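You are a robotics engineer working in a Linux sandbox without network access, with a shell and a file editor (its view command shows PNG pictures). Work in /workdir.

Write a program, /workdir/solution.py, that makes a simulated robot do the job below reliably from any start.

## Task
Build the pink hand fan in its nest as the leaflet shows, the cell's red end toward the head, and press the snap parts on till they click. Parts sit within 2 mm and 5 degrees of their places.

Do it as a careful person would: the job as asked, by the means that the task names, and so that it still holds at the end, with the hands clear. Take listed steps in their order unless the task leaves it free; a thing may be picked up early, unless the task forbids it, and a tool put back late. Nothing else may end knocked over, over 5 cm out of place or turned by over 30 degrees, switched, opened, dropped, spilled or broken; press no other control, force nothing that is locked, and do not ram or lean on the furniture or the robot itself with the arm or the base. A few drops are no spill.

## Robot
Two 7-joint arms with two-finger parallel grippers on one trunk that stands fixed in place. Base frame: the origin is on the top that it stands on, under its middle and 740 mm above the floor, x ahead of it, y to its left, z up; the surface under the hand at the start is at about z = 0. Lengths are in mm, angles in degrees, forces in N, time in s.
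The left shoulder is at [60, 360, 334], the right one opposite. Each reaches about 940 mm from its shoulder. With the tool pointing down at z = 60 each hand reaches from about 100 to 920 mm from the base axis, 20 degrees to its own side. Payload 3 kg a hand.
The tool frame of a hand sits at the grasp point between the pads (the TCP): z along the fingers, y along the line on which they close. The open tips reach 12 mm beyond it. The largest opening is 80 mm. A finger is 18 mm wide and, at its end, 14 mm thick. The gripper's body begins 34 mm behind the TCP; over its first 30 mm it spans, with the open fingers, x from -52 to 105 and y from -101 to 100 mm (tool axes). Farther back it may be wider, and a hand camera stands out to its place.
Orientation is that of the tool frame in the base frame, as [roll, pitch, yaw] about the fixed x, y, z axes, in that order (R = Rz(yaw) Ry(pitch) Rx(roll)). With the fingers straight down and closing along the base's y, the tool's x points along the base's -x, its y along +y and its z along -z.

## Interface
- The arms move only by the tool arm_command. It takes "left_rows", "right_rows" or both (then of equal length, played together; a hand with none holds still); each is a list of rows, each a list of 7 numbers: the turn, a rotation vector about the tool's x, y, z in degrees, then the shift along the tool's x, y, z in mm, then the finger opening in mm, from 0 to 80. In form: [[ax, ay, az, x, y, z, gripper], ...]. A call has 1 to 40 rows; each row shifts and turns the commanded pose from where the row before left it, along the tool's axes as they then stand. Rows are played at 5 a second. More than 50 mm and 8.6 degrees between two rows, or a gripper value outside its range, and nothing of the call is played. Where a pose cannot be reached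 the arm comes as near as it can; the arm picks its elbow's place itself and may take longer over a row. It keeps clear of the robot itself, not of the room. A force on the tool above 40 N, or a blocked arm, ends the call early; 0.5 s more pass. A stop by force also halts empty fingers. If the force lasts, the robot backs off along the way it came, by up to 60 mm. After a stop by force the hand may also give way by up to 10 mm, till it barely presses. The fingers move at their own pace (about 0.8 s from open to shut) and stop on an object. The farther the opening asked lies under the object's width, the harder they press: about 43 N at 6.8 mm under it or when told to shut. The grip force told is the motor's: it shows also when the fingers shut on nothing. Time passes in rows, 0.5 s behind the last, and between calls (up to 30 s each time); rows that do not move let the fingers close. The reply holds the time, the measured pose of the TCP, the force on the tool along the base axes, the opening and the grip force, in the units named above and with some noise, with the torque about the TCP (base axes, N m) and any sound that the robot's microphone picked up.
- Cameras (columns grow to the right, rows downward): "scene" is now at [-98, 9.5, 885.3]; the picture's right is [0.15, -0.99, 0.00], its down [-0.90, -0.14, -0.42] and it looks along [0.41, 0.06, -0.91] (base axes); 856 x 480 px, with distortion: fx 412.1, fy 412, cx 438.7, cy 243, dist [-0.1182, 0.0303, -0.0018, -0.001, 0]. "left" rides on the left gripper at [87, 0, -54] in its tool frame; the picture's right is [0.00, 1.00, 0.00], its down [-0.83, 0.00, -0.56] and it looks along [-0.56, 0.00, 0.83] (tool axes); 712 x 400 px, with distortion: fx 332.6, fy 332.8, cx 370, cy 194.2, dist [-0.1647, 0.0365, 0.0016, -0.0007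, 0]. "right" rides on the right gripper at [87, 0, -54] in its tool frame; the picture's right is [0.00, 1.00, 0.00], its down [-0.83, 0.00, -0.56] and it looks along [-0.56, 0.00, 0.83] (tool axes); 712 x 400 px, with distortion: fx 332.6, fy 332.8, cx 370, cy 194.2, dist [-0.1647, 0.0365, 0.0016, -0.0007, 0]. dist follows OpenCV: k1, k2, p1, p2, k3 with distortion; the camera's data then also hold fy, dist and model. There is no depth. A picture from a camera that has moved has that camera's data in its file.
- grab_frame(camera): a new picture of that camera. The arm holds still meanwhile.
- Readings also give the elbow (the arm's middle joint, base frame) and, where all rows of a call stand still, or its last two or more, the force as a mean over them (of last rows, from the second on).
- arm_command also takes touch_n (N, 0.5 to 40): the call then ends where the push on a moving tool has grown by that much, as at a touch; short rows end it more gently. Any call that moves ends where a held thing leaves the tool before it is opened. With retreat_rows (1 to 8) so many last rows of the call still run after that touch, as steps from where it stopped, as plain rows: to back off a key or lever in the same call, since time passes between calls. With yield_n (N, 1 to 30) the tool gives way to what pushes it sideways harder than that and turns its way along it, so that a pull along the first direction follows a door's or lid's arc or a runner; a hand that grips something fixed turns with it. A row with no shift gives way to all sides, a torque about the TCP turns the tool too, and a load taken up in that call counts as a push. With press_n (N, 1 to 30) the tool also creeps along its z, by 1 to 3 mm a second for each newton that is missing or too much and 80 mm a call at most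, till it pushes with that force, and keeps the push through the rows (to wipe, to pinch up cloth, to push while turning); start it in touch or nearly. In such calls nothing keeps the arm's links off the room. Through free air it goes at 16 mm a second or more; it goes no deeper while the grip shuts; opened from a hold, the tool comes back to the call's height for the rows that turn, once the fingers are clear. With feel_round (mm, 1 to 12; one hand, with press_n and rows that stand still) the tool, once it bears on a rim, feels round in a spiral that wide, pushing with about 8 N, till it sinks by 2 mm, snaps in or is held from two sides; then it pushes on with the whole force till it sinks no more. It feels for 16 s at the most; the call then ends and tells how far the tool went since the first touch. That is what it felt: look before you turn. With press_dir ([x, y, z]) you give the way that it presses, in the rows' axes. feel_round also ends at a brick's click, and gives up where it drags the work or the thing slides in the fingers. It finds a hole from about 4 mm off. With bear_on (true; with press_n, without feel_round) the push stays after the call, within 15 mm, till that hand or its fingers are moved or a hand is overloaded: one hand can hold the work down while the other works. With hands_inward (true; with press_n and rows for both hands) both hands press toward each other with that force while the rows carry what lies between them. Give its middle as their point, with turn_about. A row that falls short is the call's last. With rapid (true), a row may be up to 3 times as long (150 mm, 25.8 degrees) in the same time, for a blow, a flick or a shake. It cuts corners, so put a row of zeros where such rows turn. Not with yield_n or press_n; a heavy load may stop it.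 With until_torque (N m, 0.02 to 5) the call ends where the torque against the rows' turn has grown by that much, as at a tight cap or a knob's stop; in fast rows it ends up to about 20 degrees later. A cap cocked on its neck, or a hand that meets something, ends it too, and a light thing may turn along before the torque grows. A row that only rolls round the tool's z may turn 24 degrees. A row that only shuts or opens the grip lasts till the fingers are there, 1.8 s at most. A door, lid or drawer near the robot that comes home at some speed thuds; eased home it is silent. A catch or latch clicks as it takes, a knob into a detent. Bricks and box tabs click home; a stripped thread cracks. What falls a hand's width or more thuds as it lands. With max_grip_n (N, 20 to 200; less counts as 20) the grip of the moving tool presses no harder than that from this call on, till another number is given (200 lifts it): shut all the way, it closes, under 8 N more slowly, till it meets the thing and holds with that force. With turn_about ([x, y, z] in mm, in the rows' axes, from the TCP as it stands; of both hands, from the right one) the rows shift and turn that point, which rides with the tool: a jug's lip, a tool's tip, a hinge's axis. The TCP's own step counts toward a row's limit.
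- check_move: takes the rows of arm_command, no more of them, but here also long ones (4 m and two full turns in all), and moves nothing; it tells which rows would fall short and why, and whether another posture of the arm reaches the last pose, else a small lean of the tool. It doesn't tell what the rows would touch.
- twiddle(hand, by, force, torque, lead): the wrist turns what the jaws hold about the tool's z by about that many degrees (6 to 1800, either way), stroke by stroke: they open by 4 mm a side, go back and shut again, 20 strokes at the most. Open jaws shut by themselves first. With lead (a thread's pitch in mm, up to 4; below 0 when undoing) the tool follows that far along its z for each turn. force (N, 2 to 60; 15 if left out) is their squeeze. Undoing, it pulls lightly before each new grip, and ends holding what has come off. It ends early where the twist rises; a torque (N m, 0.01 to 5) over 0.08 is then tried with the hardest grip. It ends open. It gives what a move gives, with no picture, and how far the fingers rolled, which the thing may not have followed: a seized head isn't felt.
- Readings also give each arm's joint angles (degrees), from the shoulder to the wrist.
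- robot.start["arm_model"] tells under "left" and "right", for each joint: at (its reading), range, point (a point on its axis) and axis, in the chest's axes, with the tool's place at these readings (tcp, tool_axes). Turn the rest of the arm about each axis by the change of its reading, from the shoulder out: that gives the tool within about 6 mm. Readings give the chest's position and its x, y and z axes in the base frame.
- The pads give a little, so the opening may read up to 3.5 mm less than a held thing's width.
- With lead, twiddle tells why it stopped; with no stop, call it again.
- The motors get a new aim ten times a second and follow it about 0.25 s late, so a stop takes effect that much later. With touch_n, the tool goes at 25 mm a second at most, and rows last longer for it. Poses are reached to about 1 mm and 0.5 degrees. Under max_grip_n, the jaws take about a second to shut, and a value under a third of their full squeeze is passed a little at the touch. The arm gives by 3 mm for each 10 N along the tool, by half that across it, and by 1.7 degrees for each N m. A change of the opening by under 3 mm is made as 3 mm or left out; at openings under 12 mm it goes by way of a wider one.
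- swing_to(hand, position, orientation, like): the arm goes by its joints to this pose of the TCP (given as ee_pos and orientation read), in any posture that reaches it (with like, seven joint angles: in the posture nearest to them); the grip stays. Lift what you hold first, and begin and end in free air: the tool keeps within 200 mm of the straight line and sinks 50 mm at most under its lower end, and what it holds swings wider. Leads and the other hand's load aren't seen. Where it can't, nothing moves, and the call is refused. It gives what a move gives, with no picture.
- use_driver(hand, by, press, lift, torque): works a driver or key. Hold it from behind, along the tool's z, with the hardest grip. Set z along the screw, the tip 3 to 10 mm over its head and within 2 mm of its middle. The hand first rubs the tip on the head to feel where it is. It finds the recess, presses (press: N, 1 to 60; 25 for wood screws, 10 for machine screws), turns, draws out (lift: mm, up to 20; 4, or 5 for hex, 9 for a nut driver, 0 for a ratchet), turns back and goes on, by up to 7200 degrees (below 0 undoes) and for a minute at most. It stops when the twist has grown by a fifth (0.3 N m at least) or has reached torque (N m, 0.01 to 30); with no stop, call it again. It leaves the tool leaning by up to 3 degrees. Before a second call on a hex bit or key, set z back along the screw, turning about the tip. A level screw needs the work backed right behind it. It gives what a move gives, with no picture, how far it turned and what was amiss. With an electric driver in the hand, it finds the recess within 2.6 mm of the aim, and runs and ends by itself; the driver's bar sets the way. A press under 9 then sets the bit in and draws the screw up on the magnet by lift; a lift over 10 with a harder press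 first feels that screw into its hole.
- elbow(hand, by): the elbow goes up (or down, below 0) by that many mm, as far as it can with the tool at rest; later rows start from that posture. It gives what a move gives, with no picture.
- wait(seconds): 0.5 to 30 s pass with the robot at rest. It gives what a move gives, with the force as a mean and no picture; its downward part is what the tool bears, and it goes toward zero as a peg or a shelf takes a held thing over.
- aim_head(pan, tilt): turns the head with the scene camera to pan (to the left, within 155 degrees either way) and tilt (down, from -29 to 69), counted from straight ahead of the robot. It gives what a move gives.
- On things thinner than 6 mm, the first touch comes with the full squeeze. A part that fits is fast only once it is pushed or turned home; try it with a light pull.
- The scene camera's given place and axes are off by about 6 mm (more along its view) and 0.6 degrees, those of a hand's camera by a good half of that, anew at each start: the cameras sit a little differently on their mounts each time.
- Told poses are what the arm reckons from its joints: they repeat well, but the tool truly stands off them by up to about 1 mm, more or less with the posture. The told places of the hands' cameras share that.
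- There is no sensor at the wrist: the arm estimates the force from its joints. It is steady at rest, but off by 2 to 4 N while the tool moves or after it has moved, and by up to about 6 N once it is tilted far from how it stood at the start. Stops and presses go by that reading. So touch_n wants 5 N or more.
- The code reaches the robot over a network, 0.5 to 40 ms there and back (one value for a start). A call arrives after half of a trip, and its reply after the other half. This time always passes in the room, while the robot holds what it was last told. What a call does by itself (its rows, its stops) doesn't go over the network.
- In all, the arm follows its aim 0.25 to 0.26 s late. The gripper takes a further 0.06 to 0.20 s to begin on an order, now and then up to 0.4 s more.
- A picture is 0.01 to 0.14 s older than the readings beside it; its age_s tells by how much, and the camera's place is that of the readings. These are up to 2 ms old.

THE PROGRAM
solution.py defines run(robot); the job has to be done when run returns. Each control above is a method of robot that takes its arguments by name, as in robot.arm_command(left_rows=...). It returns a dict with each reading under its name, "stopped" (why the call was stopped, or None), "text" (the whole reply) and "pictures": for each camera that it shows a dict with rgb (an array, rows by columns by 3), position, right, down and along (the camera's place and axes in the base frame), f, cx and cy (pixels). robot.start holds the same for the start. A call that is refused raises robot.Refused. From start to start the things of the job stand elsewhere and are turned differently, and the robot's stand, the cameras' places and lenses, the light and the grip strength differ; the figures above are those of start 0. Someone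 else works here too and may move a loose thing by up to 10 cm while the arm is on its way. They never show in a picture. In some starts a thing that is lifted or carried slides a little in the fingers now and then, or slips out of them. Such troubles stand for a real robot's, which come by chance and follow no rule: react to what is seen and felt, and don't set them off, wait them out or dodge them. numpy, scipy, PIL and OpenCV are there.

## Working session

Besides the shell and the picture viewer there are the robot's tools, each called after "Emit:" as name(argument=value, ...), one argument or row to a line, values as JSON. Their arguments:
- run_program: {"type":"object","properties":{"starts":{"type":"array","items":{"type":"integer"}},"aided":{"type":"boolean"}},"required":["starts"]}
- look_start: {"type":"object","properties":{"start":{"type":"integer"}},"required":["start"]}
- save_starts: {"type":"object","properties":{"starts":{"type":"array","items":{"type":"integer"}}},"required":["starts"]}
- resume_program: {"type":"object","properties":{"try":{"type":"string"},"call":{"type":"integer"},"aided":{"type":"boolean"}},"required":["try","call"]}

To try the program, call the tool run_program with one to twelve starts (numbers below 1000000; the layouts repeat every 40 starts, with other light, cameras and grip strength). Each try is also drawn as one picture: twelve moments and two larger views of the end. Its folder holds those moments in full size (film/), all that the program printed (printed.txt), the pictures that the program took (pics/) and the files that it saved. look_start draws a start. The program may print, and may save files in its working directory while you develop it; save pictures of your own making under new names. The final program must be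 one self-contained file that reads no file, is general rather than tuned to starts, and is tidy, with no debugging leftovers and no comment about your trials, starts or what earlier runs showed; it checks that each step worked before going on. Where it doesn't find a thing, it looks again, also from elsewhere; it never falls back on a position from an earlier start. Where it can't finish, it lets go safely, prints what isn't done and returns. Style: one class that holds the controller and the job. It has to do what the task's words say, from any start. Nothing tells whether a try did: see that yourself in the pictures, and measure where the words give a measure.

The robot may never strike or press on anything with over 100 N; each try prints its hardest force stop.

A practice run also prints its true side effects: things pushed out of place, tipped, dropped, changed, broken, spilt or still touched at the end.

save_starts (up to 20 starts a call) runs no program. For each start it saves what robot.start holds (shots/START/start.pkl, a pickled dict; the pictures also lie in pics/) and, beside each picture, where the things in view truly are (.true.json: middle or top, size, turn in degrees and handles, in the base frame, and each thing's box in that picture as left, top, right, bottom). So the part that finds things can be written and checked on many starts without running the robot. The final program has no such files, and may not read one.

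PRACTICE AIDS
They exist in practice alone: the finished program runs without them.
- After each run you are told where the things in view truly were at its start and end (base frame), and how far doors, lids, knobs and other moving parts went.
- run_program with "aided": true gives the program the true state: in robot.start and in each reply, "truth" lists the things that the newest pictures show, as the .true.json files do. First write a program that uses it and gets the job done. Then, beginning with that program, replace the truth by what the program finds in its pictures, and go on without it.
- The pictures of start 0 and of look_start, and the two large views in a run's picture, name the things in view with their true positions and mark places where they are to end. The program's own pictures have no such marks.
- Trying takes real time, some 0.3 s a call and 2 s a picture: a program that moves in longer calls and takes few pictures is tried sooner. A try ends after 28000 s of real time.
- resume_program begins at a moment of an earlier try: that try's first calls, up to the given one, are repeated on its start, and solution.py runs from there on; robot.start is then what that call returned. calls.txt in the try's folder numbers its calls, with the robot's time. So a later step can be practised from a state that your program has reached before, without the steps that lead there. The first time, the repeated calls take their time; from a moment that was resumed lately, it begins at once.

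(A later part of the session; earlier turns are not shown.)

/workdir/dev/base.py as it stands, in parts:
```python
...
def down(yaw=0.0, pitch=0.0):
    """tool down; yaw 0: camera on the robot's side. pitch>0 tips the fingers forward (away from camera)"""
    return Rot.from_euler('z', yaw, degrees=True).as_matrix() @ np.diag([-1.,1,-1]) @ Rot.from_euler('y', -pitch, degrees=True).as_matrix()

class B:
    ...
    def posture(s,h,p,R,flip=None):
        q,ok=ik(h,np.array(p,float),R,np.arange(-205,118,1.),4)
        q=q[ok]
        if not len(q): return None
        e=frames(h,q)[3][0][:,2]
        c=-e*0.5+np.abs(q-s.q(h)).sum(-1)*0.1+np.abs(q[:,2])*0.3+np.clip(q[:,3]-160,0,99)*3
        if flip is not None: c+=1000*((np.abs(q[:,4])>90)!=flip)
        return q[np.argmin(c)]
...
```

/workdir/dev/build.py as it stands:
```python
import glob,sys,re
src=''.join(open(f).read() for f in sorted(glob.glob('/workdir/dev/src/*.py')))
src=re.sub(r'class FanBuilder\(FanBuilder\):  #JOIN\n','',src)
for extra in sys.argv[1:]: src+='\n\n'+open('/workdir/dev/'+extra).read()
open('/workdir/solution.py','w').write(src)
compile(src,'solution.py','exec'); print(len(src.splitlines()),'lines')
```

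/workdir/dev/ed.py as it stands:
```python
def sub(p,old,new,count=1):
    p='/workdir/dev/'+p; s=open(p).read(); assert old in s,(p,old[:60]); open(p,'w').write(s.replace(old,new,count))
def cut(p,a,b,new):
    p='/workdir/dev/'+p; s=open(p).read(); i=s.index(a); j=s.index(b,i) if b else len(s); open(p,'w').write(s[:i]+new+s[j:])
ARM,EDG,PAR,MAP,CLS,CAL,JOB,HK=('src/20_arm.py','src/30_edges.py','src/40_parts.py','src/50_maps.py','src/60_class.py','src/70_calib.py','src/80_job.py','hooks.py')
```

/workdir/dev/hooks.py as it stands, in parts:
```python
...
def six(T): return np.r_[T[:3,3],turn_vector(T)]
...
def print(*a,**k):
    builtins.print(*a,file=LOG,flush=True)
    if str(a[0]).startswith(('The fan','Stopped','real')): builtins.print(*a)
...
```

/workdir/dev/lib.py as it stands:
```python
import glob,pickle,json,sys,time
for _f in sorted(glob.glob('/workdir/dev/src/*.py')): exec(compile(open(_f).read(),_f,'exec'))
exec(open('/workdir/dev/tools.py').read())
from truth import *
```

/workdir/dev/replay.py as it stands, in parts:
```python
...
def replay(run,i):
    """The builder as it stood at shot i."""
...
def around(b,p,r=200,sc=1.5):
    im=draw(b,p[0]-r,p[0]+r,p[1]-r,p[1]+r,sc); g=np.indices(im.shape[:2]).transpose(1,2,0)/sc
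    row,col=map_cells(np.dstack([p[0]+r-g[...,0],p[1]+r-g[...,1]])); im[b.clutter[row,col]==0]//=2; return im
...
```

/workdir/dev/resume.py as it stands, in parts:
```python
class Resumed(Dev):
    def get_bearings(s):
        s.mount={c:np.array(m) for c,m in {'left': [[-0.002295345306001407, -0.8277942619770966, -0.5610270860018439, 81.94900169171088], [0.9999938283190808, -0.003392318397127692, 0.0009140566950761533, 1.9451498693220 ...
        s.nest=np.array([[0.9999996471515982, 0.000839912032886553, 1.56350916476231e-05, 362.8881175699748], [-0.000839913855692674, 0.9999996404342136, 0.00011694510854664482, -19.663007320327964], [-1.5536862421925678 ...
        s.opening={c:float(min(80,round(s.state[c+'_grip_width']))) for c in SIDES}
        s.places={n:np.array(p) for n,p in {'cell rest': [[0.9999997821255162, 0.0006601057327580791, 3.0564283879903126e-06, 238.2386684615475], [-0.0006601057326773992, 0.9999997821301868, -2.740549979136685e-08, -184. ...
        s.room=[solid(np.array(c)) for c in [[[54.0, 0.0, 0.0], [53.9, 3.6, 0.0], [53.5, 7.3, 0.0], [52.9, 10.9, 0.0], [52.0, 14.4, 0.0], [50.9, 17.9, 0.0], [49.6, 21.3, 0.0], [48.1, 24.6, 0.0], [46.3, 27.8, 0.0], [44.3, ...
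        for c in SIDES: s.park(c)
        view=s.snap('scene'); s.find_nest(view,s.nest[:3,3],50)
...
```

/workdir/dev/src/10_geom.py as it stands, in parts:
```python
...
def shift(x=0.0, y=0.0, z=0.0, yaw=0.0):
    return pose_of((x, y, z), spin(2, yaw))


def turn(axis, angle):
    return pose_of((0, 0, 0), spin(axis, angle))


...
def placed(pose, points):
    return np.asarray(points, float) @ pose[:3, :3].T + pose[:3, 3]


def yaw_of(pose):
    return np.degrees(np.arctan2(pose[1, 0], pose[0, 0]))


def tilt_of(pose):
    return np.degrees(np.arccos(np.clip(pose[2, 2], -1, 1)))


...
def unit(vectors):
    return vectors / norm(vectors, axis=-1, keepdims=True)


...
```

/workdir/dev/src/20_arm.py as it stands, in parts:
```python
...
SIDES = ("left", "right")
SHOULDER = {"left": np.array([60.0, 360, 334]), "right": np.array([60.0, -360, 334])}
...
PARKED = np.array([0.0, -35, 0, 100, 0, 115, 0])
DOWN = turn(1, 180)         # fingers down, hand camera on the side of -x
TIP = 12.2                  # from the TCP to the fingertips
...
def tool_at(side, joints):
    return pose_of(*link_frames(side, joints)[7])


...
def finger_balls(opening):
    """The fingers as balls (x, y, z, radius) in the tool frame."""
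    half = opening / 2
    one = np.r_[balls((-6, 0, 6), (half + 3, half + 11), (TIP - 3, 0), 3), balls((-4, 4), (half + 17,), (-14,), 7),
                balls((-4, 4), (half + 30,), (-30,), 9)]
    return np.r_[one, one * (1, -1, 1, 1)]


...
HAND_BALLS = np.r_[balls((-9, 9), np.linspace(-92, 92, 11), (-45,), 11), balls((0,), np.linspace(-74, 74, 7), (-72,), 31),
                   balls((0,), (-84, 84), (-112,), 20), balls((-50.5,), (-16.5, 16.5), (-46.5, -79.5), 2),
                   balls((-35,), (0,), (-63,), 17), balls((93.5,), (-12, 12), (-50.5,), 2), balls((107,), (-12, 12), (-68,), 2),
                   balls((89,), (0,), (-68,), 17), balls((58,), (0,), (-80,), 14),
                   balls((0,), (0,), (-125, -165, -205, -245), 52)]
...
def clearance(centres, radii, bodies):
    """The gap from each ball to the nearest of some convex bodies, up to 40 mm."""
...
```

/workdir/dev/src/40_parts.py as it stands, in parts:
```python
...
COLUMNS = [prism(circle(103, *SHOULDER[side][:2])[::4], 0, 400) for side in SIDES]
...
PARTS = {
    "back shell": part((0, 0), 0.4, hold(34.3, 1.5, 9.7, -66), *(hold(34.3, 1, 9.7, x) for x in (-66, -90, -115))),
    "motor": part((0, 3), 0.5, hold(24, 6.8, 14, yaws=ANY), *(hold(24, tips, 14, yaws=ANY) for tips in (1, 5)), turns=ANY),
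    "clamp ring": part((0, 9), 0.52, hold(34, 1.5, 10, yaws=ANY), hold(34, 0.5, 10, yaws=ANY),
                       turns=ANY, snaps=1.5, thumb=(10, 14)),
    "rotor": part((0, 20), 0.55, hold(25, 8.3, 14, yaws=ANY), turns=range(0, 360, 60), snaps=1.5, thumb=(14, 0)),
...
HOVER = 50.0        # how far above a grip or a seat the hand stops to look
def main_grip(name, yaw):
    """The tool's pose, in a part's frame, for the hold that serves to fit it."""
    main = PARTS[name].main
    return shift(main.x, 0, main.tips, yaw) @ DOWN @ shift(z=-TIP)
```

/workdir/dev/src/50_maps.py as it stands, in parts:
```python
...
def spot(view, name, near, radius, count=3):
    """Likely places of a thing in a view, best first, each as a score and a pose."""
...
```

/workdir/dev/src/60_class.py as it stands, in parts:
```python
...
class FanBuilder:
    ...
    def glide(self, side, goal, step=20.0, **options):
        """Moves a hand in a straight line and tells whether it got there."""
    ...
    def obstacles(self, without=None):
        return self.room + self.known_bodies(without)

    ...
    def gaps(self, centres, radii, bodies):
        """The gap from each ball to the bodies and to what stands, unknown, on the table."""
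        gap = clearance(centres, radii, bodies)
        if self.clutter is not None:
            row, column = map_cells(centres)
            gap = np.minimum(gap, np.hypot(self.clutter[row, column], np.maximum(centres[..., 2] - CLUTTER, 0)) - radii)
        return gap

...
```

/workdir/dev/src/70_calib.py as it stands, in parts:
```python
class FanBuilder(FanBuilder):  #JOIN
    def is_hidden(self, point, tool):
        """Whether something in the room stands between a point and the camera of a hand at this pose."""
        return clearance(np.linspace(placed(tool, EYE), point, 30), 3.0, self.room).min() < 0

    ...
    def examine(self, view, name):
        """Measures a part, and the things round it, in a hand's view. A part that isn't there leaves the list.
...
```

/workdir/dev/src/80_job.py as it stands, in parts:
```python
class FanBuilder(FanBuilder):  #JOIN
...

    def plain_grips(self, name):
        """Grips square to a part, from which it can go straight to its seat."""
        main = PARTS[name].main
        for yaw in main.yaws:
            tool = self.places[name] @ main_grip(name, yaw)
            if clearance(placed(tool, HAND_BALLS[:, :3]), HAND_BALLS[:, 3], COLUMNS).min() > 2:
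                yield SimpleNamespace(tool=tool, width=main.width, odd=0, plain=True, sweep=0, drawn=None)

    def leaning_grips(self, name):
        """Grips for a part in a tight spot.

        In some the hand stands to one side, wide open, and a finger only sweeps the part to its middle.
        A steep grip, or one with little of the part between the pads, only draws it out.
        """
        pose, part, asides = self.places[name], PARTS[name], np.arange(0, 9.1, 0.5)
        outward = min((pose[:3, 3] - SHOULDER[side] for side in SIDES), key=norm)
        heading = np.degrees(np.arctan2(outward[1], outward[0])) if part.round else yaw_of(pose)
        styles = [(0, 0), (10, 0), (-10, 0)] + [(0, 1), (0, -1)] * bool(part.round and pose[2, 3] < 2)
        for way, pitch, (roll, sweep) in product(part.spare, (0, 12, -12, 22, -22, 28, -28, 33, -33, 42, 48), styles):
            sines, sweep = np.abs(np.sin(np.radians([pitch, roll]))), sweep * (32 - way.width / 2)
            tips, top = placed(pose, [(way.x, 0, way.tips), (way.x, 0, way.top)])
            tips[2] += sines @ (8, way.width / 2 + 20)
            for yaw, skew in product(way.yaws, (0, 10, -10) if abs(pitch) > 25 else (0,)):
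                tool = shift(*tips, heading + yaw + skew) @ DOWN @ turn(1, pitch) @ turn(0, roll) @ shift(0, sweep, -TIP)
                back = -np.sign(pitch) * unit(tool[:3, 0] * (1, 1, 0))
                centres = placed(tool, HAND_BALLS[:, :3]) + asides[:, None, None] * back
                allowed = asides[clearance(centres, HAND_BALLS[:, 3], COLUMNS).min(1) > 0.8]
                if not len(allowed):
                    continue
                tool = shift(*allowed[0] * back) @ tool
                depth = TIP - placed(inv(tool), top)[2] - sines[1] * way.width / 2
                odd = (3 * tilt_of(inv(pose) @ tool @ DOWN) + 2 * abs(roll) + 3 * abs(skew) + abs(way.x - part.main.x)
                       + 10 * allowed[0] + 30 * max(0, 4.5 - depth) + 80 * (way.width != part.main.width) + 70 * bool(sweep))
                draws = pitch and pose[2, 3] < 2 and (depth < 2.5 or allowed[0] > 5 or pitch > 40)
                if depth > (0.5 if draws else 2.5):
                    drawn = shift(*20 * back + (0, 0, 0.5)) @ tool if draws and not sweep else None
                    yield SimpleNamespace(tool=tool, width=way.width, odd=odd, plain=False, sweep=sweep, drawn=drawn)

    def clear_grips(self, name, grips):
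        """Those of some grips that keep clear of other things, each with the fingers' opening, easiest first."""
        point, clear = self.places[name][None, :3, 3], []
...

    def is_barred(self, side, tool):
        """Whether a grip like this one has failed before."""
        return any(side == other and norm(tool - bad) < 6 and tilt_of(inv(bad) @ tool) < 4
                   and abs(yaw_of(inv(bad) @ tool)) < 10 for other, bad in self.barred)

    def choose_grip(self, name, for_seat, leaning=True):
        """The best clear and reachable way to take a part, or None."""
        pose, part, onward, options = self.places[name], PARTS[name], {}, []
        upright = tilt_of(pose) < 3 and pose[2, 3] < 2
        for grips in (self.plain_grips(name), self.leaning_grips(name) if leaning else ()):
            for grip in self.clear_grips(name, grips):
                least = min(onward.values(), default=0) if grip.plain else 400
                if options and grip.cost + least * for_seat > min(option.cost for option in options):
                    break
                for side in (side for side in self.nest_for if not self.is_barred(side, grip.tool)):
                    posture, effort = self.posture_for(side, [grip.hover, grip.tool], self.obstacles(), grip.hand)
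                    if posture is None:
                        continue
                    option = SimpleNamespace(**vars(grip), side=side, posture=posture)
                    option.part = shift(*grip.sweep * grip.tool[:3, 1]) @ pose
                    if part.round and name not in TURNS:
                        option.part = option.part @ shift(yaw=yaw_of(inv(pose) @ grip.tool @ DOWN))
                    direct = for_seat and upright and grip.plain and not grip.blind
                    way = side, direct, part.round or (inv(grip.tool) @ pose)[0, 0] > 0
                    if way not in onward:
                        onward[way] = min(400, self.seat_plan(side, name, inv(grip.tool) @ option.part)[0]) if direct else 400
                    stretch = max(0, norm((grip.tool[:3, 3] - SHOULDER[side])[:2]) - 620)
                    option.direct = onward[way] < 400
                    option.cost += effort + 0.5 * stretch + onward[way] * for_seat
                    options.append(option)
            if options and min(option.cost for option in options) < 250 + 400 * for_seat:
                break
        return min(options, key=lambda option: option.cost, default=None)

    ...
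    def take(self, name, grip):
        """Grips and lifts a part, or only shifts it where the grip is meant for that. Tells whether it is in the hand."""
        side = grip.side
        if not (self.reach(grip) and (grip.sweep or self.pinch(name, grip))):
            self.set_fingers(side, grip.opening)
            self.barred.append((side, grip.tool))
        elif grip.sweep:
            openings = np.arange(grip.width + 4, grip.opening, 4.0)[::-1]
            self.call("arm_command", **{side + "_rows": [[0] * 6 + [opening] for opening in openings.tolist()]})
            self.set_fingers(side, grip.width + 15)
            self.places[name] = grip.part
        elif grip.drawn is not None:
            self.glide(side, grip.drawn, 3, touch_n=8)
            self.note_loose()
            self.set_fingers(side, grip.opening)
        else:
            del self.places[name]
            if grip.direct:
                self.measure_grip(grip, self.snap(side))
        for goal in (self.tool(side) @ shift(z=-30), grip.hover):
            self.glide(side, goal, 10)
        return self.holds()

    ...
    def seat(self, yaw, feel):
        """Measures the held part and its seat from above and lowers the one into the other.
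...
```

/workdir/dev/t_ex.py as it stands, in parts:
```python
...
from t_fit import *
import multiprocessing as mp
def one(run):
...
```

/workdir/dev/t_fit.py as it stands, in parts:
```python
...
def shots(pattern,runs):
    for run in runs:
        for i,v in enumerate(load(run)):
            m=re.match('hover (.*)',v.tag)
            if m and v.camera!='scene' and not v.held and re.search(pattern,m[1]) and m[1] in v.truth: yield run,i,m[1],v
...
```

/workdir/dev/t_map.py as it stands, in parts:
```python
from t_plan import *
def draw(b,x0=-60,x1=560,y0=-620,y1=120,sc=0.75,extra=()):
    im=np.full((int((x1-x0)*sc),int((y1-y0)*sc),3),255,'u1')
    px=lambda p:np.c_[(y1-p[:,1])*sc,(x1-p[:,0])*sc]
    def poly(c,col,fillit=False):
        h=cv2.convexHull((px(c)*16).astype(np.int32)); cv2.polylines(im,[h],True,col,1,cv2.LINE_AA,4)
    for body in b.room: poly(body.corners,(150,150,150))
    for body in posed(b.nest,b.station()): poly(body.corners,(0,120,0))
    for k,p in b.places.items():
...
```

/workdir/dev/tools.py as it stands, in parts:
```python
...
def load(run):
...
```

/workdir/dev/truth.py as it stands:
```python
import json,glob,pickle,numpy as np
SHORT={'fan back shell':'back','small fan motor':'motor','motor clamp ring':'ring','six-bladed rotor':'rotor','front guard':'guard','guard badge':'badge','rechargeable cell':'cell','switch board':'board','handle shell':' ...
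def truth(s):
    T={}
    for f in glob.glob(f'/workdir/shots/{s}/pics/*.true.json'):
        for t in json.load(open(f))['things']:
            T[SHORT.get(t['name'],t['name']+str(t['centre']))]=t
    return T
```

```bash
cd /workdir/dev; python - <<'E'
from ed import *
cut(JOB,'    def plain_grips(self, name):','    def is_barred(','''    def plain_grips(self, name):
        """Grips square to a part, from which it can go straight to its seat."""
        main = PARTS[name].main
        for yaw in main.yaws:
            tool = self.places[name] @ main_grip(name, yaw)
            if clearance(placed(tool, HAND_BALLS[:, :3]), HAND_BALLS[:, 3], COLUMNS).min() > 2:
                yield grip_at(tool, main.width, 0, plain=True)

    def leaning_grips(self, name):
        """Grips for a part in a tight spot. A steep one, or one with little between the pads, only draws it out."""
        pose, part, asides = self.places[name], PARTS[name], np.arange(0, 9.1, 0.5)
        heading = bearing(outward(pose[:3, 3])) if part.round else yaw_of(pose)
        for way, pitch, roll in product(part.spare, (0, 12, -12, 22, -22, 28, -28, 33, -33, 42, 48), (0, 10, -10)):
            sines = np.abs(np.sin(np.radians([pitch, roll])))
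            tips, top = placed(pose, [(way.x, 0, way.tips), (way.x, 0, way.top)])
            tips[2] += sines @ (8, way.width / 2 + 20)
            for yaw, skew in product(way.yaws, (0, 10, -10) if abs(pitch) > 25 else (0,)):
                tool = shift(*tips, heading + yaw + skew) @ DOWN @ turn(1, pitch) @ turn(0, roll) @ shift(z=-TIP)
                back = -np.sign(pitch) * unit(tool[:3, 0] * (1, 1, 0))
                centres = placed(tool, HAND_BALLS[:, :3]) + asides[:, None, None] * back
                allowed = asides[clearance(centres, HAND_BALLS[:, 3], COLUMNS).min(1) > 0.8]
                if not len(allowed):
                    continue
                tool = shift(*allowed[0] * back) @ tool
                depth = TIP - placed(inv(tool), top)[2] - sines[1] * way.width / 2
                odd = (3 * tilt_of(inv(pose) @ tool @ DOWN) + 2 * abs(roll) + 3 * abs(skew) + abs(way.x - part.main.x)
                       + 10 * allowed[0] + 30 * max(0, 4.5 - depth) + 80 * (way.width != part.main.width))
                draws = pitch and pose[2, 3] < 2 and (depth < 2.5 or allowed[0] > 5 or pitch > 40)
                if depth > (0.5 if draws else 2.5):
                    yield grip_at(tool, way.width, odd, drawn=shift(*20 * back + (0, 0, 0.5)) @ tool if draws else None)

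    def sweeps(self, name):
        """Ways for one finger of the wide-open hand to sweep a small round part away from an arm's base."""
        pose, way, away = self.places[name], PARTS[name].spare[0], outward(self.places[name][:3, 3])
        if not PARTS[name].round or way.tips > 2 or pose[2, 3] > 2 or norm(away) > 140:
            return
        for yaw, pitch, hand, height in product(range(0, 360, 5), (-33, -28, 42, 48), (1, -1), (4, 5, 6)):
            sweep, along = hand * (36.5 - way.width / 2), np.sign(pitch) * 9 - (height - 0.7) / np.sin(np.radians(pitch))
            tool = shift(*pose[:2, 3], height, bearing(away) + yaw) @ DOWN @ turn(1, pitch) @ shift(along, sweep, -TIP)
            gain = hand * tool[:3, 1] @ unit(away)
            if gain > 0.3 and clearance(placed(tool, HAND_BALLS[:, :3]), HAND_BALLS[:, 3], COLUMNS).min() > 0.8:
                yield grip_at(tool, way.width, 160 + 20 * height - 100 * gain, sweep=sweep, openings=[79])

    def clear_grips(self, name, grips):
        """Those of some grips that keep clear of other things, each with the fingers' opening, easiest first."""
        point, clear = self.places[name][None, :3, 3], []
        others = [body for body in self.obstacles(name) if clearance(point, 300.0, [body])[0] < 0]
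        for grip, opening in ((grip, opening) for grip in grips for opening in grip.openings):
            hand = np.concatenate([HAND_BALLS, *map(finger_balls, {opening, min(opening, grip.width + 15)})])
            poses = [grip.tool, grip.tool @ shift(z=-20)] + [grip.drawn] * (grip.drawn is not None)
            path = np.array([placed(pose, hand[:, :3]) for pose in poses])
            gap = np.minimum(self.gaps(path, hand[:, 3], others), path[..., 2] - hand[:, 3] + 10 * (hand[:, 2] > -20))
            gap = (gap - 2 * (hand[:, 2] < -20)).min()
            if gap > 1:
                hover = grip.tool @ shift(z=-HOVER)
                blind = self.is_hidden(placed(grip.tool, (0, -grip.sweep, 0)), hover)
                cost = grip.odd + 10 * max(0, 8 - gap) + 2 * (grip.openings[0] - opening) + 100 * blind
                clear.append(SimpleNamespace(**vars(grip), opening=opening, hover=hover, hand=hand, blind=blind, cost=cost))
        return sorted(clear, key=lambda grip: grip.cost)

''')
sub(JOB,"self.leaning_grips(name) if leaning else ()","chain(self.leaning_grips(name), self.sweeps(name)) if leaning else ()")
s=open('src/40_parts.py').read().rstrip('\n')
open('src/40_parts.py','w').write(s+'''


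def grip_at(tool, width, odd, plain=False, drawn=None, sweep=0, openings=None):
    """A pose of the tool at a part of some width, and how odd a way to take it that is.

    plain: whether it is the hold that serves to fit the part. drawn: where the hand draws the part to and lets go.
    sweep: how far to one side of the part the hand stands, if it only sweeps it to its middle.
    openings: how wide the fingers may be on the way down.
    """
    return SimpleNamespace(tool=tool, width=width, odd=odd, plain=plain, drawn=drawn, sweep=sweep,
                           openings=openings or [width + 15, width + 9])


def outward(point):
    """The level way from the axis of the nearer arm's base to a point."""
    return min(((point - SHOULDER[side]) * (1, 1, 0) for side in SIDES), key=norm)
''')
E
cat src/00_head.py; grep -n "def yaw_of" -A4 src/10_geom.py; grep -n "arctan2" src/*.py
```

```text
"""Builds the pink hand fan in its nest.

Lengths are in mm, angles in degrees, forces in N. A pose is a 4 x 4 matrix.
"""
from itertools import islice, product
from types import SimpleNamespace

import cv2
import numpy as np
from numpy.linalg import inv, norm
from scipy.ndimage import gaussian_filter1d
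from scipy.sparse.csgraph import dijkstra
from scipy.spatial import ConvexHull
from scipy.spatial.distance import cdist
from scipy.spatial.transform import Rotation

43:def yaw_of(pose):
44-    return np.degrees(np.arctan2(pose[1, 0], pose[0, 0]))
45-
46-
47-def tilt_of(pose):
src/10_geom.py:44:    return np.degrees(np.arctan2(pose[1, 0], pose[0, 0]))
src/20_arm.py:46:        q6 = np.arctan2(span[:, 0] * np.cos(np.radians(q5)), span[:, 2]) - np.arctan2(back[:, 0], back[:, 2])
src/20_arm.py:50:            q1 = np.arctan2(sign * arm[:, 1, 2], sign * arm[:, 0, 2])
src/20_arm.py:52:            q3 = np.arctan2(sign * arm[:, 2, 1], -sign * arm[:, 2, 0])
```

```bash
cd /workdir/dev; python - <<'E'
from ed import *
sub('src/00_head.py',"import islice, product","import chain, islice, product")
sub('src/10_geom.py','''def yaw_of(pose):
    return np.degrees(np.arctan2(pose[1, 0], pose[0, 0]))
''','''def bearing(vector):
    return np.degrees(np.arctan2(vector[1], vector[0]))


def yaw_of(pose):
    return bearing(pose[:, 0])
''')
sub('t_ex.py',"import multiprocessing","import multiprocessing")
E
cat > x1.py <<'E'
from replay import *
S=load('027_start180'); i=[i for i,v in enumerate(S) if v.tag=='hover push button'][0]
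b,S=replay('027_start180',i); name='push button'; b.state.update({s+'_ee_pos':tool_at(s,PARKED)[:3,3] for s in SIDES})
for R in (104,107,110,113,118,122,126,130):
    p=SHOULDER['right']*(1,1,0)+R*unit(np.array([93.1,63.4,0])); b.places[name]=shift(*p); t=time.time()
    g=b.choose_grip(name,True)
    print(R,len(b.clear_grips(name,b.sweeps(name))),g and (g.side,round(g.cost),round(yaw_of(g.tool@DOWN)),round(tilt_of(g.tool@DOWN)),g.sweep,g.drawn is not None,'r after',round(norm(outward(g.part[:3,3]))),placed(inv(g.tool),p+(0,0,9)).round(1),g.posture.round()),round(time.time()-t,1))
E
python x1.py
```

```text
104 0 None 0.6
107 3 ('right', 728, 74, 48, -29.0, False, 'r after', 128, array([-0.8, 29. ,  8.9]), array([ 24.,  11.,  24., 166., -28.,  53.,   3.])) 1.2
110 3 ('right', 741, 74, 48, -29.0, False, 'r after', 131, array([-0.8, 29. ,  8.9]), array([ 34.,  10.,  15., 166., -26.,  53.,   1.])) 1.6
113 13 ('right', 700, 9, 48, 29.0, False, 'r after', 128, array([ -0.8, -29. ,   8.9]), array([ 30.,  11.,  -3., 165.,  17.,  52.,   1.])) 2.3
118 37 ('right', 691, 4, 48, 29.0, False, 'r after', 135, array([ -0.8, -29. ,   8.9]), array([ 18.,  11.,   5., 164.,  17.,  52.,   3.])) 4.6
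122 49 ('left', 692, 4, 42, 29.0, False, 'r after', 139, array([ -0.7, -29. ,   8.5]), array([68., 47.,  0., 93., 45., 64., 43.])) 7.8
126 67 ('left', 645, -156, 28, 0, False, 'r after', 126, array([-2.3,  0. ,  7.8]), array([  73.,   40.,    1.,  103.,   44.,   41., -117.])) 3.8
130 54 ('left', 616, -146, 22, 0, False, 'r after', 130, array([-2.1,  0. ,  6.9]), array([ 56.,  40.,  21., 109.,  17.,  27., -89.])) 2.2
```

```bash
cd /workdir; python dev/build.py hooks.py resume.py; sed -n '385,402p' runs/027_start180/calls.txt | tr '\n' ';'
```

```text
1744 lines
385 499.4 s arm_command;386 500.9 s arm_command;387 501.9 s arm_command;388 506.9 s swing_to;389 507.9 s wait;390 507.9 s grab_frame;391 509.1 s arm_command;392 509.1 s check_move;393 510.4 s arm_command;394 512.1 s arm_command;395 513.2 s arm_command;396 514.6 s arm_command;397 515.6 s wait;398 515.6 s grab_frame;399 516.8 s arm_command;400 517.7 s arm_command;401 522.2 s swing_to;402 525.2 s swing_to;
```

Emit:
resume_program(
  try="027_start180",
  call=400,
  aided=true,
)

```text
start 180: the program ran to its end; ended at 618 s after 78 calls; force stops 0; side effects: none; picture: runs/028_start180/film.png
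truly, at the start (base frame, mm): fan back shell middle [319.0, 152.0, 10.0], turned -94.0 degrees; small fan motor middle [118.0, -174.0, 13.0], turned -112.0 degrees; switch board middle [345.0, -116.0, 10.0], turned 83.0 degrees; motor clamp ring middle [380.0, -180.0, 5.0], turned 97.0 degrees; six-bladed rotor middle [335.0, -390.0, 7.0], turned 110.0 degrees; front guard middle [380.0, 350.0, 16.0], turned -14.0 degrees; guard badge middle [519.0, -299.0, 5.0], turned 118.0 degrees; rechargeable cell middle [385.0, -249.0, 9.0], turned -27.0 degrees; handle shell middle [189.0, 291.0, 9.0], turned 180.0 degrees; push button middle [152.0, -297.0, 5.0], turned -110.0 degrees; hand fan leaflet middle [577.0, -20.0, 133.0], turned -90.0 degrees; unfinished fan middle [331.0, -513.0, 34.0], turned -93.0 degrees; unfinished fan middle [416.0, -597.0, 34.0], turned -87.0 degrees; cell rest middle [238.0, -185.0, 9.0], turned -90.0 degrees; unfinished fan middle [416.0, -678.0, 34.0], turned -92.0 degrees
truly, at the end (base frame, mm): fan back shell middle [303.0, -20.0, 20.0], turned -90.0 degrees; switch board middle [291.0, -20.0, 34.0], turned -91.0 degrees; motor clamp ring middle [363.0, -20.0, 24.0], turned 117.0 degrees; six-bladed rotor middle [363.0, -19.0, 37.0], turned -28.0 degrees; front guard middle [363.0, -20.0, 40.0], turned -34.0 degrees; guard badge middle [363.0, -19.0, 55.0], turned 37.0 degrees; rechargeable cell middle [237.0, -20.0, 24.0], turned -90.0 degrees; handle shell middle [347.0, -360.0, 9.0], turned -90.0 degrees; push button middle [295.0, -20.0, 43.0], turned -24.0 degrees
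The fan is built.
real 91 cpu 17
```

```bash
cd /workdir; cat runs/028_start180/log.txt | cut -c1-170 | head -30; echo; dev/tl 027 180 "===== badge" 14 200; tail -32 runs/027_start180/calls.txt | tr '\n' ';'; echo; grep -h "insert True" -B1 runs/02[4567]*/log.txt | awk '/press/{p=$0} /insert/{print $0, "|", substr(p,1,60)}' | grep "5[2-6].0\], \[4" | sed 's/.*\], \(\[4[^]]*\]\).*|/\1/' | awk '{print $1,$2,$4}' | sort | uniq -c
```

```text
survey 4 rest(237,-184) button(153,-296)
===== push button 4 522.1
 grip push button ('right', 700, 'aside', 79, 10, 48, '', '', 29.0, [30, 11, -3, 165, 17, 52, 1]) 1.6
  HEARD thud, thud 5
 fit push button [ 151.99 -296.41    0.  ] 0 tilt 0 0.93 39
 grip push button ('right', 664, 'aside', 79, 5, 48, '', '', 29.0, [28, 11, -4, 165, 19, 52, 1]) 1.4
 take False 17 30.3 0.1
 grip push button ('left', 573, 'aside', 30, -94, 28, '', '', '', [65, 35, 15, 130, 0, -11, -19]) 1.4
 fit push button [ 150.14 -269.38    0.  ] 0 tilt 0 0.88 42
 grip push button ('left', 563, 'aside', 30, -95, 28, '', '', '', [64, 36, 16, 129, -1, -10, -19]) 1.2
 take True 31 13.8 35.7
 handy? push button [ 388. -145.] -45 ('left', 59, np.True_)
  swing left [ 382. -138.   65.] [ 73.  33. -15. 132.   0. -12.  17.] [ -1.   0.   4.  -1.  18.   0. -16.] None
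 lower 0.4 [[-0.8, -0.4, -0.2], [0.4, 0.7, 0.1], [-0.1, 0.1, 8.4]] [-0.9 -1.   0.6] 38
 aside push button True [ 387.56 -144.59  -45.04]
 grip push button ('left', 56, 'direct', 30, -45, 0, '', '', '', [58, 33, -1, 115, 1, 32, 11]) 0.3
 fit push button [ 388.12 -145.      0.  ] 0 tilt 0 0.98 47
 grip push button ('left', 22, 'direct', 30, -40, 0, '', '', '', [57, 33, 0, 115, 0, 32, 17]) 0.2
 gripped [ 0.05  0.03 -0.07  0.  ] ('TRUE', [-0.2, -0.1, 8.7], 0, 66)
 take True 53 13.9 35.9
 slide True [ 0.  0. -0.] [0.64 0.64 0.65 0.64] ('TRUE', [0.1, 0.0, 8.6], 0, 66)
 fan [ 0.25 -0.03  0.19 -0.04] [0.15 0.41 0.  ]
 lower 1.1 [[0.3, -0.5, 0.1], [0.4, -0.2, 0.4], [0.3, -0.8, 4.1]] [ 0.  -0.1  2.3] 61
 press True 1.0/4 0.9/6 0.8/8 -0.3/9 -0.2/3 [ 0.34 -0.35]
 insert True ([295.0, -20.0, 43.0], [38.0, 47.0], -24.0, 0)
The fan is built.
real 91 cpu 17

===== badge 249 356.0
 grip badge ('right', 38, 'direct', 51, 80, 0, '', '', '', [9, 18, -1, 144, 1, 18, -73]) 0.3
 fit badge [ 519.33 -298.44    0.  ] 0 tilt 0 0.85 63
 grip badge ('right', 40, 'direct', 51, 80, 0, '', '', '', [9, 18, -1, 144, 1, 18, -73]) 0.2
 gripped [ 0.11  0.06 -0.14 -0.  ] ('TRUE', [0.1, 0.1, 9.8], 0, -52)
 take True 263 33.8 35.6
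 slide True [ 0.  0. -0.] [0.69 0.69 0.7  0.7 ] ('TRUE', [-0.4, -0.0, 9.9], 0, -52)
 fan [ 0.36  0.15  0.26 -0.1 ] [ 0.48 -0.2  -0.1 ]
 lower 1.1 [[0.1, 0.8, -0.0], [-0.6, 0.0, -0.1], [-0.7, 0.6, 4.1]] [-0.7 -1.1 -1.1] 272
 press True 1.1/1 1.0/4 0.9/9 0.9/12 0.8/15 0.8/17 -0.5/16 -0.5/4 [-0.56  0.41]
 insert True ([364.0, -20.0, 53.0], [48.0, 58.0], 37.0, 0)
===== cell 282 397.2
 grip cell ('right', 109, 'direct', 33, 63, 0, '', '', '', [21, 5, -2, 165, 1, 9, -45]) 0.2
 fit cell [ 384.74 -248.88    0.  ] 63 tilt 0 0.85 92
409 531.2 s arm_command;410 533.6 s arm_command;411 534.3 s arm_command;412 535.0 s arm_command;413 535.7 s arm_command;414 536.4 s arm_command;415 537.1 s arm_command;416 538.9 s arm_command;417 540.4 s arm_command;418 542.7 s arm_command;419 545.6 s swing_to;420 546.8 s swing_to;421 548.2 s swing_to;422 551.2 s swing_to;423 552.2 s wait;424 552.2 s grab_frame;425 554.3 s arm_command;426 554.3 s check_move;427 555.6 s arm_command;428 557.3 s arm_command;429 560.6 s arm_command;430 561.9 s arm_command;431 563.2 s arm_command;432 564.3 s arm_command;433 565.4 s arm_command;434 568.6 s arm_command;435 572.2 s swing_to;436 574.6 s swing_to;437 575.6 s wait;438 575.6 s grab_frame;439 579.1 s swing_to;440 581.6 s swing_to;
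     43 [48.0, 58.0] True
```

```bash
cd /workdir/dev
cat > x1.py <<'E'
from lib import *
for run in ('027_start180','028_start180'):
    S=load(run); print(run,[(round(v.time),v.truth['badge']['centre'][2]) for v in S if 'badge' in v.truth][-14:])
# any part that rose after it was built?
want={'back shell':20,'motor':25,'clamp ring':24,'rotor':37,'front guard':40,'badge':53,'cell':24.5,'switch board':34,'handle shell':29,'push button':43}
for d in sorted(glob.glob('/workdir/runs/02[4567]_*')):
    S=pickle.load(open(d+'/shots.pkl','rb')); v=S[-1]
    odd={n:v['truth'][n]['centre'][2] for n in v['built'] if n in v['truth'] and abs(v['truth'][n]['centre'][2]-want[n])>0.6}
    if odd: print(d[-12:],odd)
E
python x1.py
```

```text
027_start180 [(372, 5.0), (381, 103.0), (402, 53.0), (410, 53.0), (419, 53.0), (442, 53.0), (451, 53.0), (460, 53.0), (480, 53.0), (508, 53.0), (516, 53.0), (526, 53.0), (552, 53.0), (576, 53.0)]
028_start180 [(522, 55.0), (522, 55.0), (536, 55.0), (562, 55.0), (589, 55.0), (596, 55.0), (601, 55.0)]
```

```bash
cd /workdir/dev; python - <<'E'
from ed import *
sub(JOB,'''    def clear_grips(self''','''    def drags(self, name):
        """Ways for the shut fingertips to press on the front guard's brim and drag it out of a corner."""
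        for yaw, pitch in product(range(0, 360, 15), (-33, -22, 22, 33, 48)) if name == "front guard" else ():
            frame, corner = shift(*self.places[name][:3, 3], yaw), 9 * np.sign(pitch)
            tool = frame @ shift(38, 0, 23.5, 180 * (pitch > 0)) @ DOWN @ turn(1, pitch) @ shift(corner, 0, -TIP)
            yield grip_at(tool, 0, 250 + 2 * abs(pitch), drawn=shift(*45 * frame[:3, 0]) @ tool, openings=[0])

    def clear_grips(self''')
sub(JOB,"chain(self.leaning_grips(name), self.sweeps(name)) if leaning else ()","chain(self.leaning_grips(name), self.sweeps(name), self.drags(name))\n                      if leaning else ()")
sub(JOB,'''            self.glide(side, grip.drawn, 3, touch_n=8)
''','''            pressing = dict(press_n=8, press_dir=(-grip.tool[2, :3]).tolist())
            self.glide(side, grip.drawn, 3, **(dict(touch_n=8) if grip.width else pressing))
''')
E
cat > x1.py <<'E'
from replay import *
S=load('027_start124'); i0=[i for i,v in enumerate(S) if v.tag=='hover front guard'][0]
b,S=replay('027_start124',i0); name='front guard'; b.state.update({s+'_ee_pos':tool_at(s,PARKED)[:3,3] for s in SIDES})
print(b.examine(S[i0],name),six(b.places[name]))
g=b.choose_grip(name,True)
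print(g and (g.side,round(g.cost),g.tool[:3,3],g.tool[:3,2],g.tool[:3,0],g.drawn[:3,3],placed(g.tool,[(9,0,12),(-9,0,12)]),g.posture.round()))
E
python x1.py; python mkresume.py 027_start124 "hover front guard" 0 "front guard"; grep -n " 35[0-9]\.[0-9] s" ../runs/027_start124/calls.txt;  grep -n " 29[0-9]\.[0-9] s\| 30[0-9]\.[0-9] s" ../runs/027_start125/calls.txt
```

```text
True [588.72 302.36   0.01  -0.    -0.    -0.  ]
None
['back shell', 'motor', 'clamp ring', 'rotor'] 354.7 {'left': [0.98, 1.0, 1.12], 'right': [0.99, 1.0, 1.12]}
244:244 351.9 s swing_to
245:245 353.7 s swing_to
246:246 354.7 s wait
247:247 354.7 s grab_frame
248:248 356.1 s swing_to
249:249 358.7 s swing_to
250:250 358.7 s grab_frame
199:199 291.4 s swing_to
200:200 296.6 s swing_to
201:201 298.7 s swing_to
202:202 300.9 s swing_to
203:203 304.0 s swing_to
204:204 305.1 s wait
205:205 305.1 s grab_frame
```

```bash
cd /workdir/dev; cat >> x1.py <<'E'
R=[]
for g in b.drags(name):
    hand=np.r_[HAND_BALLS,finger_balls(0)]; P=placed(g.tool,hand[:,:3]); gap=clearance(P,hand[:,3],b.obstacles(name)); g2=b.gaps(P,hand[:,3],[])
    R.append((round(min(gap.min(),g2.min()),1),round(gap.min(),1),round(g2.min(),1),hand[gap.argmin()],hand[g2.argmin()],g.tool[:3,3],g.tool[:3,2]))
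for r in sorted(R,key=lambda r:-r[1])[:6]: print(*r)
cv2.imwrite('/workdir/pics/a.png',around(b,(520,320),150,2))
E
python x1.py
```

```text
True [588.72 302.36   0.01  -0.    -0.    -0.  ]
None
-18.5 -18.5 -9.5 [   0.    0. -245.   52.] [  9.  -55.2 -45.   11. ] [626.3  312.43  38.65] [ 0.53  0.14 -0.84]
-25.5 -25.5 -9.0 [-50.5 -16.5 -46.5   2. ] [ -4. -30. -30.   9.] [630.5  302.36  38.2 ] [ 0.37  0.   -0.93]
-27.4 -27.4 -9.0 [-50.5 -16.5 -46.5   2. ] [ -4. -30. -30.   9.] [629.07 313.18  38.2 ] [ 0.36  0.1  -0.93]
-28.3 -28.3 -9.5 [  0. -74. -72.  31.] [  9. -92. -45.  11.] [627.63 302.36  38.65] [ 0.54  0.   -0.84]
-30.7 -30.7 -9.0 [  0. -74. -72.  31.] [ -4. -30. -30.   9.] [629.07 291.55  38.2 ] [ 0.36 -0.1  -0.93]
-33.7 -33.7 -11.0 [  9. -92. -45.  11.] [ -9. -92. -45.  11.] [613.44 277.65  38.37] [ 0.53 -0.53 -0.67]Traceback (most recent call last):
  File "/workdir/dev/x1.py", line 12, in <module>
    cv2.imwrite('/workdir/pics/a.png',around(b,(520,320),150,2))
                                      ~~~~~~^^^^^^^^^^^^^^^^^^^
  File "/workdir/dev/replay.py", line 19, in around
    im=draw(b,p[0]-r,p[0]+r,p[1]-r,p[1]+r,sc); g=np.indices(im.shape[:2]).transpose(1,2,0)/sc
  File "/workdir/dev/t_map.py", line 8, in draw
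    for body in posed(b.nest,b.station()): poly(body.corners,(0,120,0))
                             ~~~~~~~~~^^
TypeError: FanBuilder.station() missing 1 required positional argument: 'models'
```

View /workdir/pics/a.png

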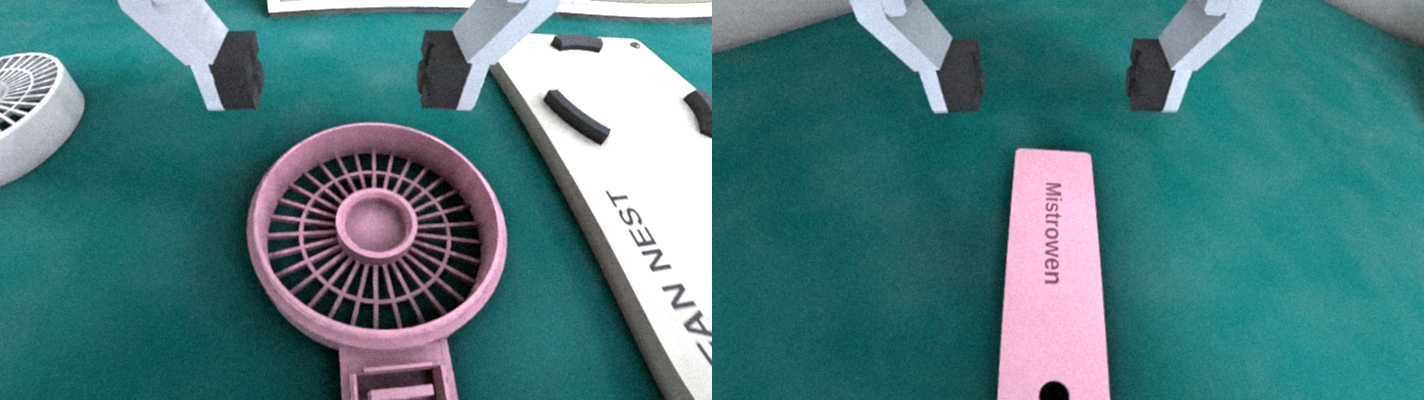

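```bash
cd /workdir/dev; sed -i 's/180 \* (pitch > 0)/180 * (pitch < 0)/' src/80_job.py; sed -i 's/b.station()/b.station(MODELS)/' t_map.py; python x1.py
```

```text
True [588.72 302.36   0.01  -0.    -0.    -0.  ]
('left', 849, array([562.49, 328.59,  38.65]), array([ 0.39, -0.39, -0.84]), array([ 0.59, -0.59,  0.54]), array([530.67, 360.41,  38.65]), array([[572.45, 318.64,  33.49],
       [561.78, 329.31,  23.68]]), array([  9.,  17.,  -7., 140.,  97.,  24.,  45.]))
20.1 20.1 23.4 [  9. -92. -45.  11.] [  9. -92. -45.  11.] [559.7  331.39  38.37] [ 0.53 -0.53 -0.67]
9.9 9.9 15.5 [ -9.  92. -45.  11.] [ -9.  92. -45.  11.] [562.49 328.59  38.65] [ 0.39 -0.39 -0.84]
9.9 9.9 15.5 [  9. -92. -45.  11.] [  9. -92. -45.  11.] [562.49 328.59  38.65] [ 0.39 -0.39 -0.84]
1.9 1.9 9.8 [ -9.  92. -45.  11.] [ -9.  92. -45.  11.] [564.52 326.56  38.2 ] [ 0.26 -0.26 -0.93]
1.9 1.9 9.8 [  9. -92. -45.  11.] [  9. -92. -45.  11.] [564.52 326.56  38.2 ] [ 0.26 -0.26 -0.93]
1.5 1.5 2.1 [  9.  92. -45.  11.] [  9.  92. -45.  11.] [553.18 322.89  38.37] [ 0.64 -0.37 -0.67]
```

```bash
cd /workdir; python dev/build.py hooks.py resume.py
```

```text
1753 lines
```

Emit:
resume_program(
  try="027_start124",
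  call=247,
  aided=true,
)

```text
start 124: the program ran to its end; ended at 653 s after 200 calls; force stops 0; side effects: none; picture: runs/029_start124/film.png
truly, at the start (base frame, mm): fan back shell middle [267.0, 193.0, 10.0], turned -97.0 degrees; small fan motor middle [184.0, -254.0, 13.0], turned -90.0 degrees; switch board middle [368.0, -349.0, 16.0], turned -122.0 degrees; motor clamp ring middle [47.0, -85.0, 5.0], turned 50.0 degrees; six-bladed rotor middle [321.0, -243.0, 7.0], turned 18.0 degrees; front guard middle [505.0, 345.0, 16.0], turned -177.0 degrees; guard badge middle [259.0, -343.0, 5.0], turned -112.0 degrees; rechargeable cell middle [343.0, -100.0, 9.0], turned 178.0 degrees; handle shell middle [44.0, 191.0, 9.0], turned -49.0 degrees; hand fan leaflet middle [519.0, 30.0, 133.0], turned -90.0 degrees; unfinished fan middle [366.0, -547.0, 34.0], turned -87.0 degrees; unfinished fan middle [281.0, -463.0, 34.0], turned -93.0 degrees; unfinished fan middle [366.0, -628.0, 34.0], turned -92.0 degrees; unfinished fan middle [191.0, -549.0, 34.0], turned -85.0 degrees; unfinished fan middle [191.0, -622.0, 34.0], turned -94.0 degrees
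truly, at the end (base frame, mm): fan back shell middle [253.0, 30.0, 20.0], turned -90.0 degrees; switch board middle [316.0, -115.0, 10.0], turned 178.0 degrees; motor clamp ring middle [313.0, 30.0, 24.0], turned 82.0 degrees; six-bladed rotor middle [312.0, 30.0, 37.0], turned 31.0 degrees; front guard middle [596.0, 298.0, 16.0], turned -173.0 degrees; guard badge middle [259.0, -343.0, 5.0], turned -112.0 degrees; rechargeable cell middle [117.0, 159.0, 9.0], turned -135.0 degrees; handle shell middle [44.0, 191.0, 9.0], turned -49.0 degrees; push button middle [352.0, -343.0, 5.0], turned -14.0 degrees
Stopped: the front guard would not go into its place. Not fitted: front guard, badge, cell, switch board, handle shell, push button.
real 239 cpu 49
```

```bash
cd /workdir; cut -c1-170 runs/029_start124/log.txt | head -60
```

```text
survey 4 badge(259,-342) shell(45,192) rest(189,-134) button(353,-344) cell(117,158) board(317,-120)
===== front guard 4 358.6
 search front guard
survey 5 badge(259,-342) shell(45,192) rest(189,-134) button(353,-344) cell(117,158) board(317,-120)
 fit front guard [ 23.15 304.49  -5.27] 1 tilt 18 0.24 75
 fit front guard [103.95 359.1    6.37] 0 tilt 25 0.22 70
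 fit front guard [458.39 213.11  -2.27] 0 tilt 20 0.26 81
 fit front guard [505.46 259.44  -5.24] 0 tilt 11 0.23 67
 fit front guard [588.66 302.04   0.01] 0 tilt 0 0.94 264
 search -> True
 grip front guard ('left', 851, 'aside', 0, 135, 33, 'drawn', '', '', [9, 17, -7, 140, 98, 24, 45]) 1.0
 fit front guard [588.6  303.08   0.02] 0 tilt 0 0.89 206
 grip front guard ('left', 817, 'aside', 0, 135, 33, 'drawn', '', '', [9, 17, -7, 140, 97, 24, 45]) 0.8
 take False 36 0.0 25.1
 grip front guard ('left', 542, 'aside', 43, -43, 12, '', '', '', [-20, 17, 21, 145, 12, 11, -55]) 1.0
  route left [548. 344.  87.] 3 0 0.2
 fit front guard [590.14 301.86   0.03] 0 tilt 0 0.67 198
 unsure front guard True
 grip front guard ('left', 864, 'aside', 0, -45, 33, 'drawn', '', '', [5, 18, -3, 140, 97, 23, -135]) 0.8
 fit front guard [589.83 302.42   0.02] 0 tilt 0 0.67 203
 fit front guard [589.83 302.42   0.02] 0 tilt 0 0.67 203
 grip front guard ('left', 827, 'aside', 0, -45, 33, 'drawn', '', '', [6, 18, -4, 140, 97, 23, -135]) 1.0
 take False 56 0.0 22.7
 grip front guard ('left', 547, 'aside', 43, -43, 12, '', '', '', [-19, 17, 21, 145, 12, 11, -55]) 0.9
 fit front guard [594.85 301.68   0.02] 0 tilt 0 0.69 206
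 unsure front guard True
 grip front guard ('left', 874, 'aside', 0, 135, 48, 'drawn', '', '', [-17, 20, 11, 141, 110, 35, 23]) 0.8
 fit front guard [594.33 302.19  -0.01] 0 tilt 0 0.82 231
 grip front guard ('left', 841, 'aside', 0, 135, 48, 'drawn', '', '', [-17, 19, 10, 141, 110, 35, 23]) 0.8
 take False 75 0.0 26.5
 grip front guard ('left', 609, 'aside', 43, -43, 22, '', '', '', [-50, 25, 45, 148, 0, 0, -53]) 1.4
 fit front guard [597.94 302.63   0.02] 0 tilt 0 0.71 224
 grip front guard ('left', 895, 'aside', 0, 135, 48, 'drawn', '', '', [-4, 19, -2, 141, 111, 39, 25]) 0.8
 fit front guard [597.77 303.07  -0.01] 0 tilt 0 0.83 233
 grip front guard ('left', 844, 'aside', 0, 135, 48, 'drawn', '', '', [-4, 19, -2, 141, 111, 39, 25]) 0.9
 take False 94 0.0 28.1
 grip front guard ('left', 637, 'aside', 43, -43, 22, '', '', '', [-50, 25, 45, 148, 0, 0, -53]) 1.5
 fit front guard [597.42 303.42   0.02] 0 tilt 0 0.71 223
 grip front guard ('left', 890, 'aside', 0, 135, 48, 'drawn', '', '', [-4, 19, -2, 141, 110, 39, 25]) 0.8
 fit front guard [597.25 303.67  -0.01] 0 tilt 0 0.86 242
 grip front guard ('left', 839, 'aside', 0, 135, 48, 'drawn', '', '', [-4, 19, -2, 141, 110, 39, 25]) 0.8
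 take False 113 0.0 24.9
 grip front guard ('left', 644, 'aside', 43, -43, 22, '', '', '', [-50, 25, 45, 148, 0, 0, -53]) 1.4
 fit front guard [597.22 301.52   0.03] 0 tilt 0 0.72 227
 grip front guard ('left', 889, 'aside', 0, 135, 48, 'drawn', '', '', [-3, 19, -3, 141, 111, 39, 25]) 0.8
 fit front guard [596.81 301.77  -0.  ] 0 tilt 0 0.83 233
 grip front guard ('left', 835, 'aside', 0, 135, 48, 'drawn', '', '', [-3, 19, -3, 142, 111, 39, 25]) 0.7
 take False 132 0.0 28.3
 grip front guard ('left', 628, 'aside', 43, -43, 22, '', '', '', [-50, 25, 45, 148, 0, 0, -53]) 1.5
 fit front guard [596.38 298.46   0.02] 0 tilt 0 0.71 225
 grip front guard ('left', 886, 'aside', 0, 135, 48, 'drawn', '', '', [-16, 20, 11, 141, 111, 35, 23]) 0.9
 fit front guard [596.05 298.52   0.01] 0 tilt 0 0.85 241
 grip front guard ('left', 841, 'aside', 0, 135, 48, 'drawn', '', '', [-16, 20, 10, 141, 111, 35, 23]) 0.7
 take False 150 0.0 25.9
 grip front guard ('left', 633, 'aside', 43, -43, 22, '', '', '', [-50, 25, 45, 148, 0, 0, -53]) 1.4
 fit front guard [594.82 298.62   0.03] 0 tilt 0 0.69 216
 unsure front guard True
 grip front guard ('left', 886, 'aside', 0, 135, 48, 'drawn', '', '', [-15, 19, 10, 141, 111, 36, 23]) 0.7
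 fit front guard [594.77 298.96  -0.03] 0 tilt 0 0.86 240
 grip front guard ('left', 841, 'aside', 0, 135, 48, 'drawn', '', '', [-16, 19, 10, 141, 111, 36, 23]) 0.9
```

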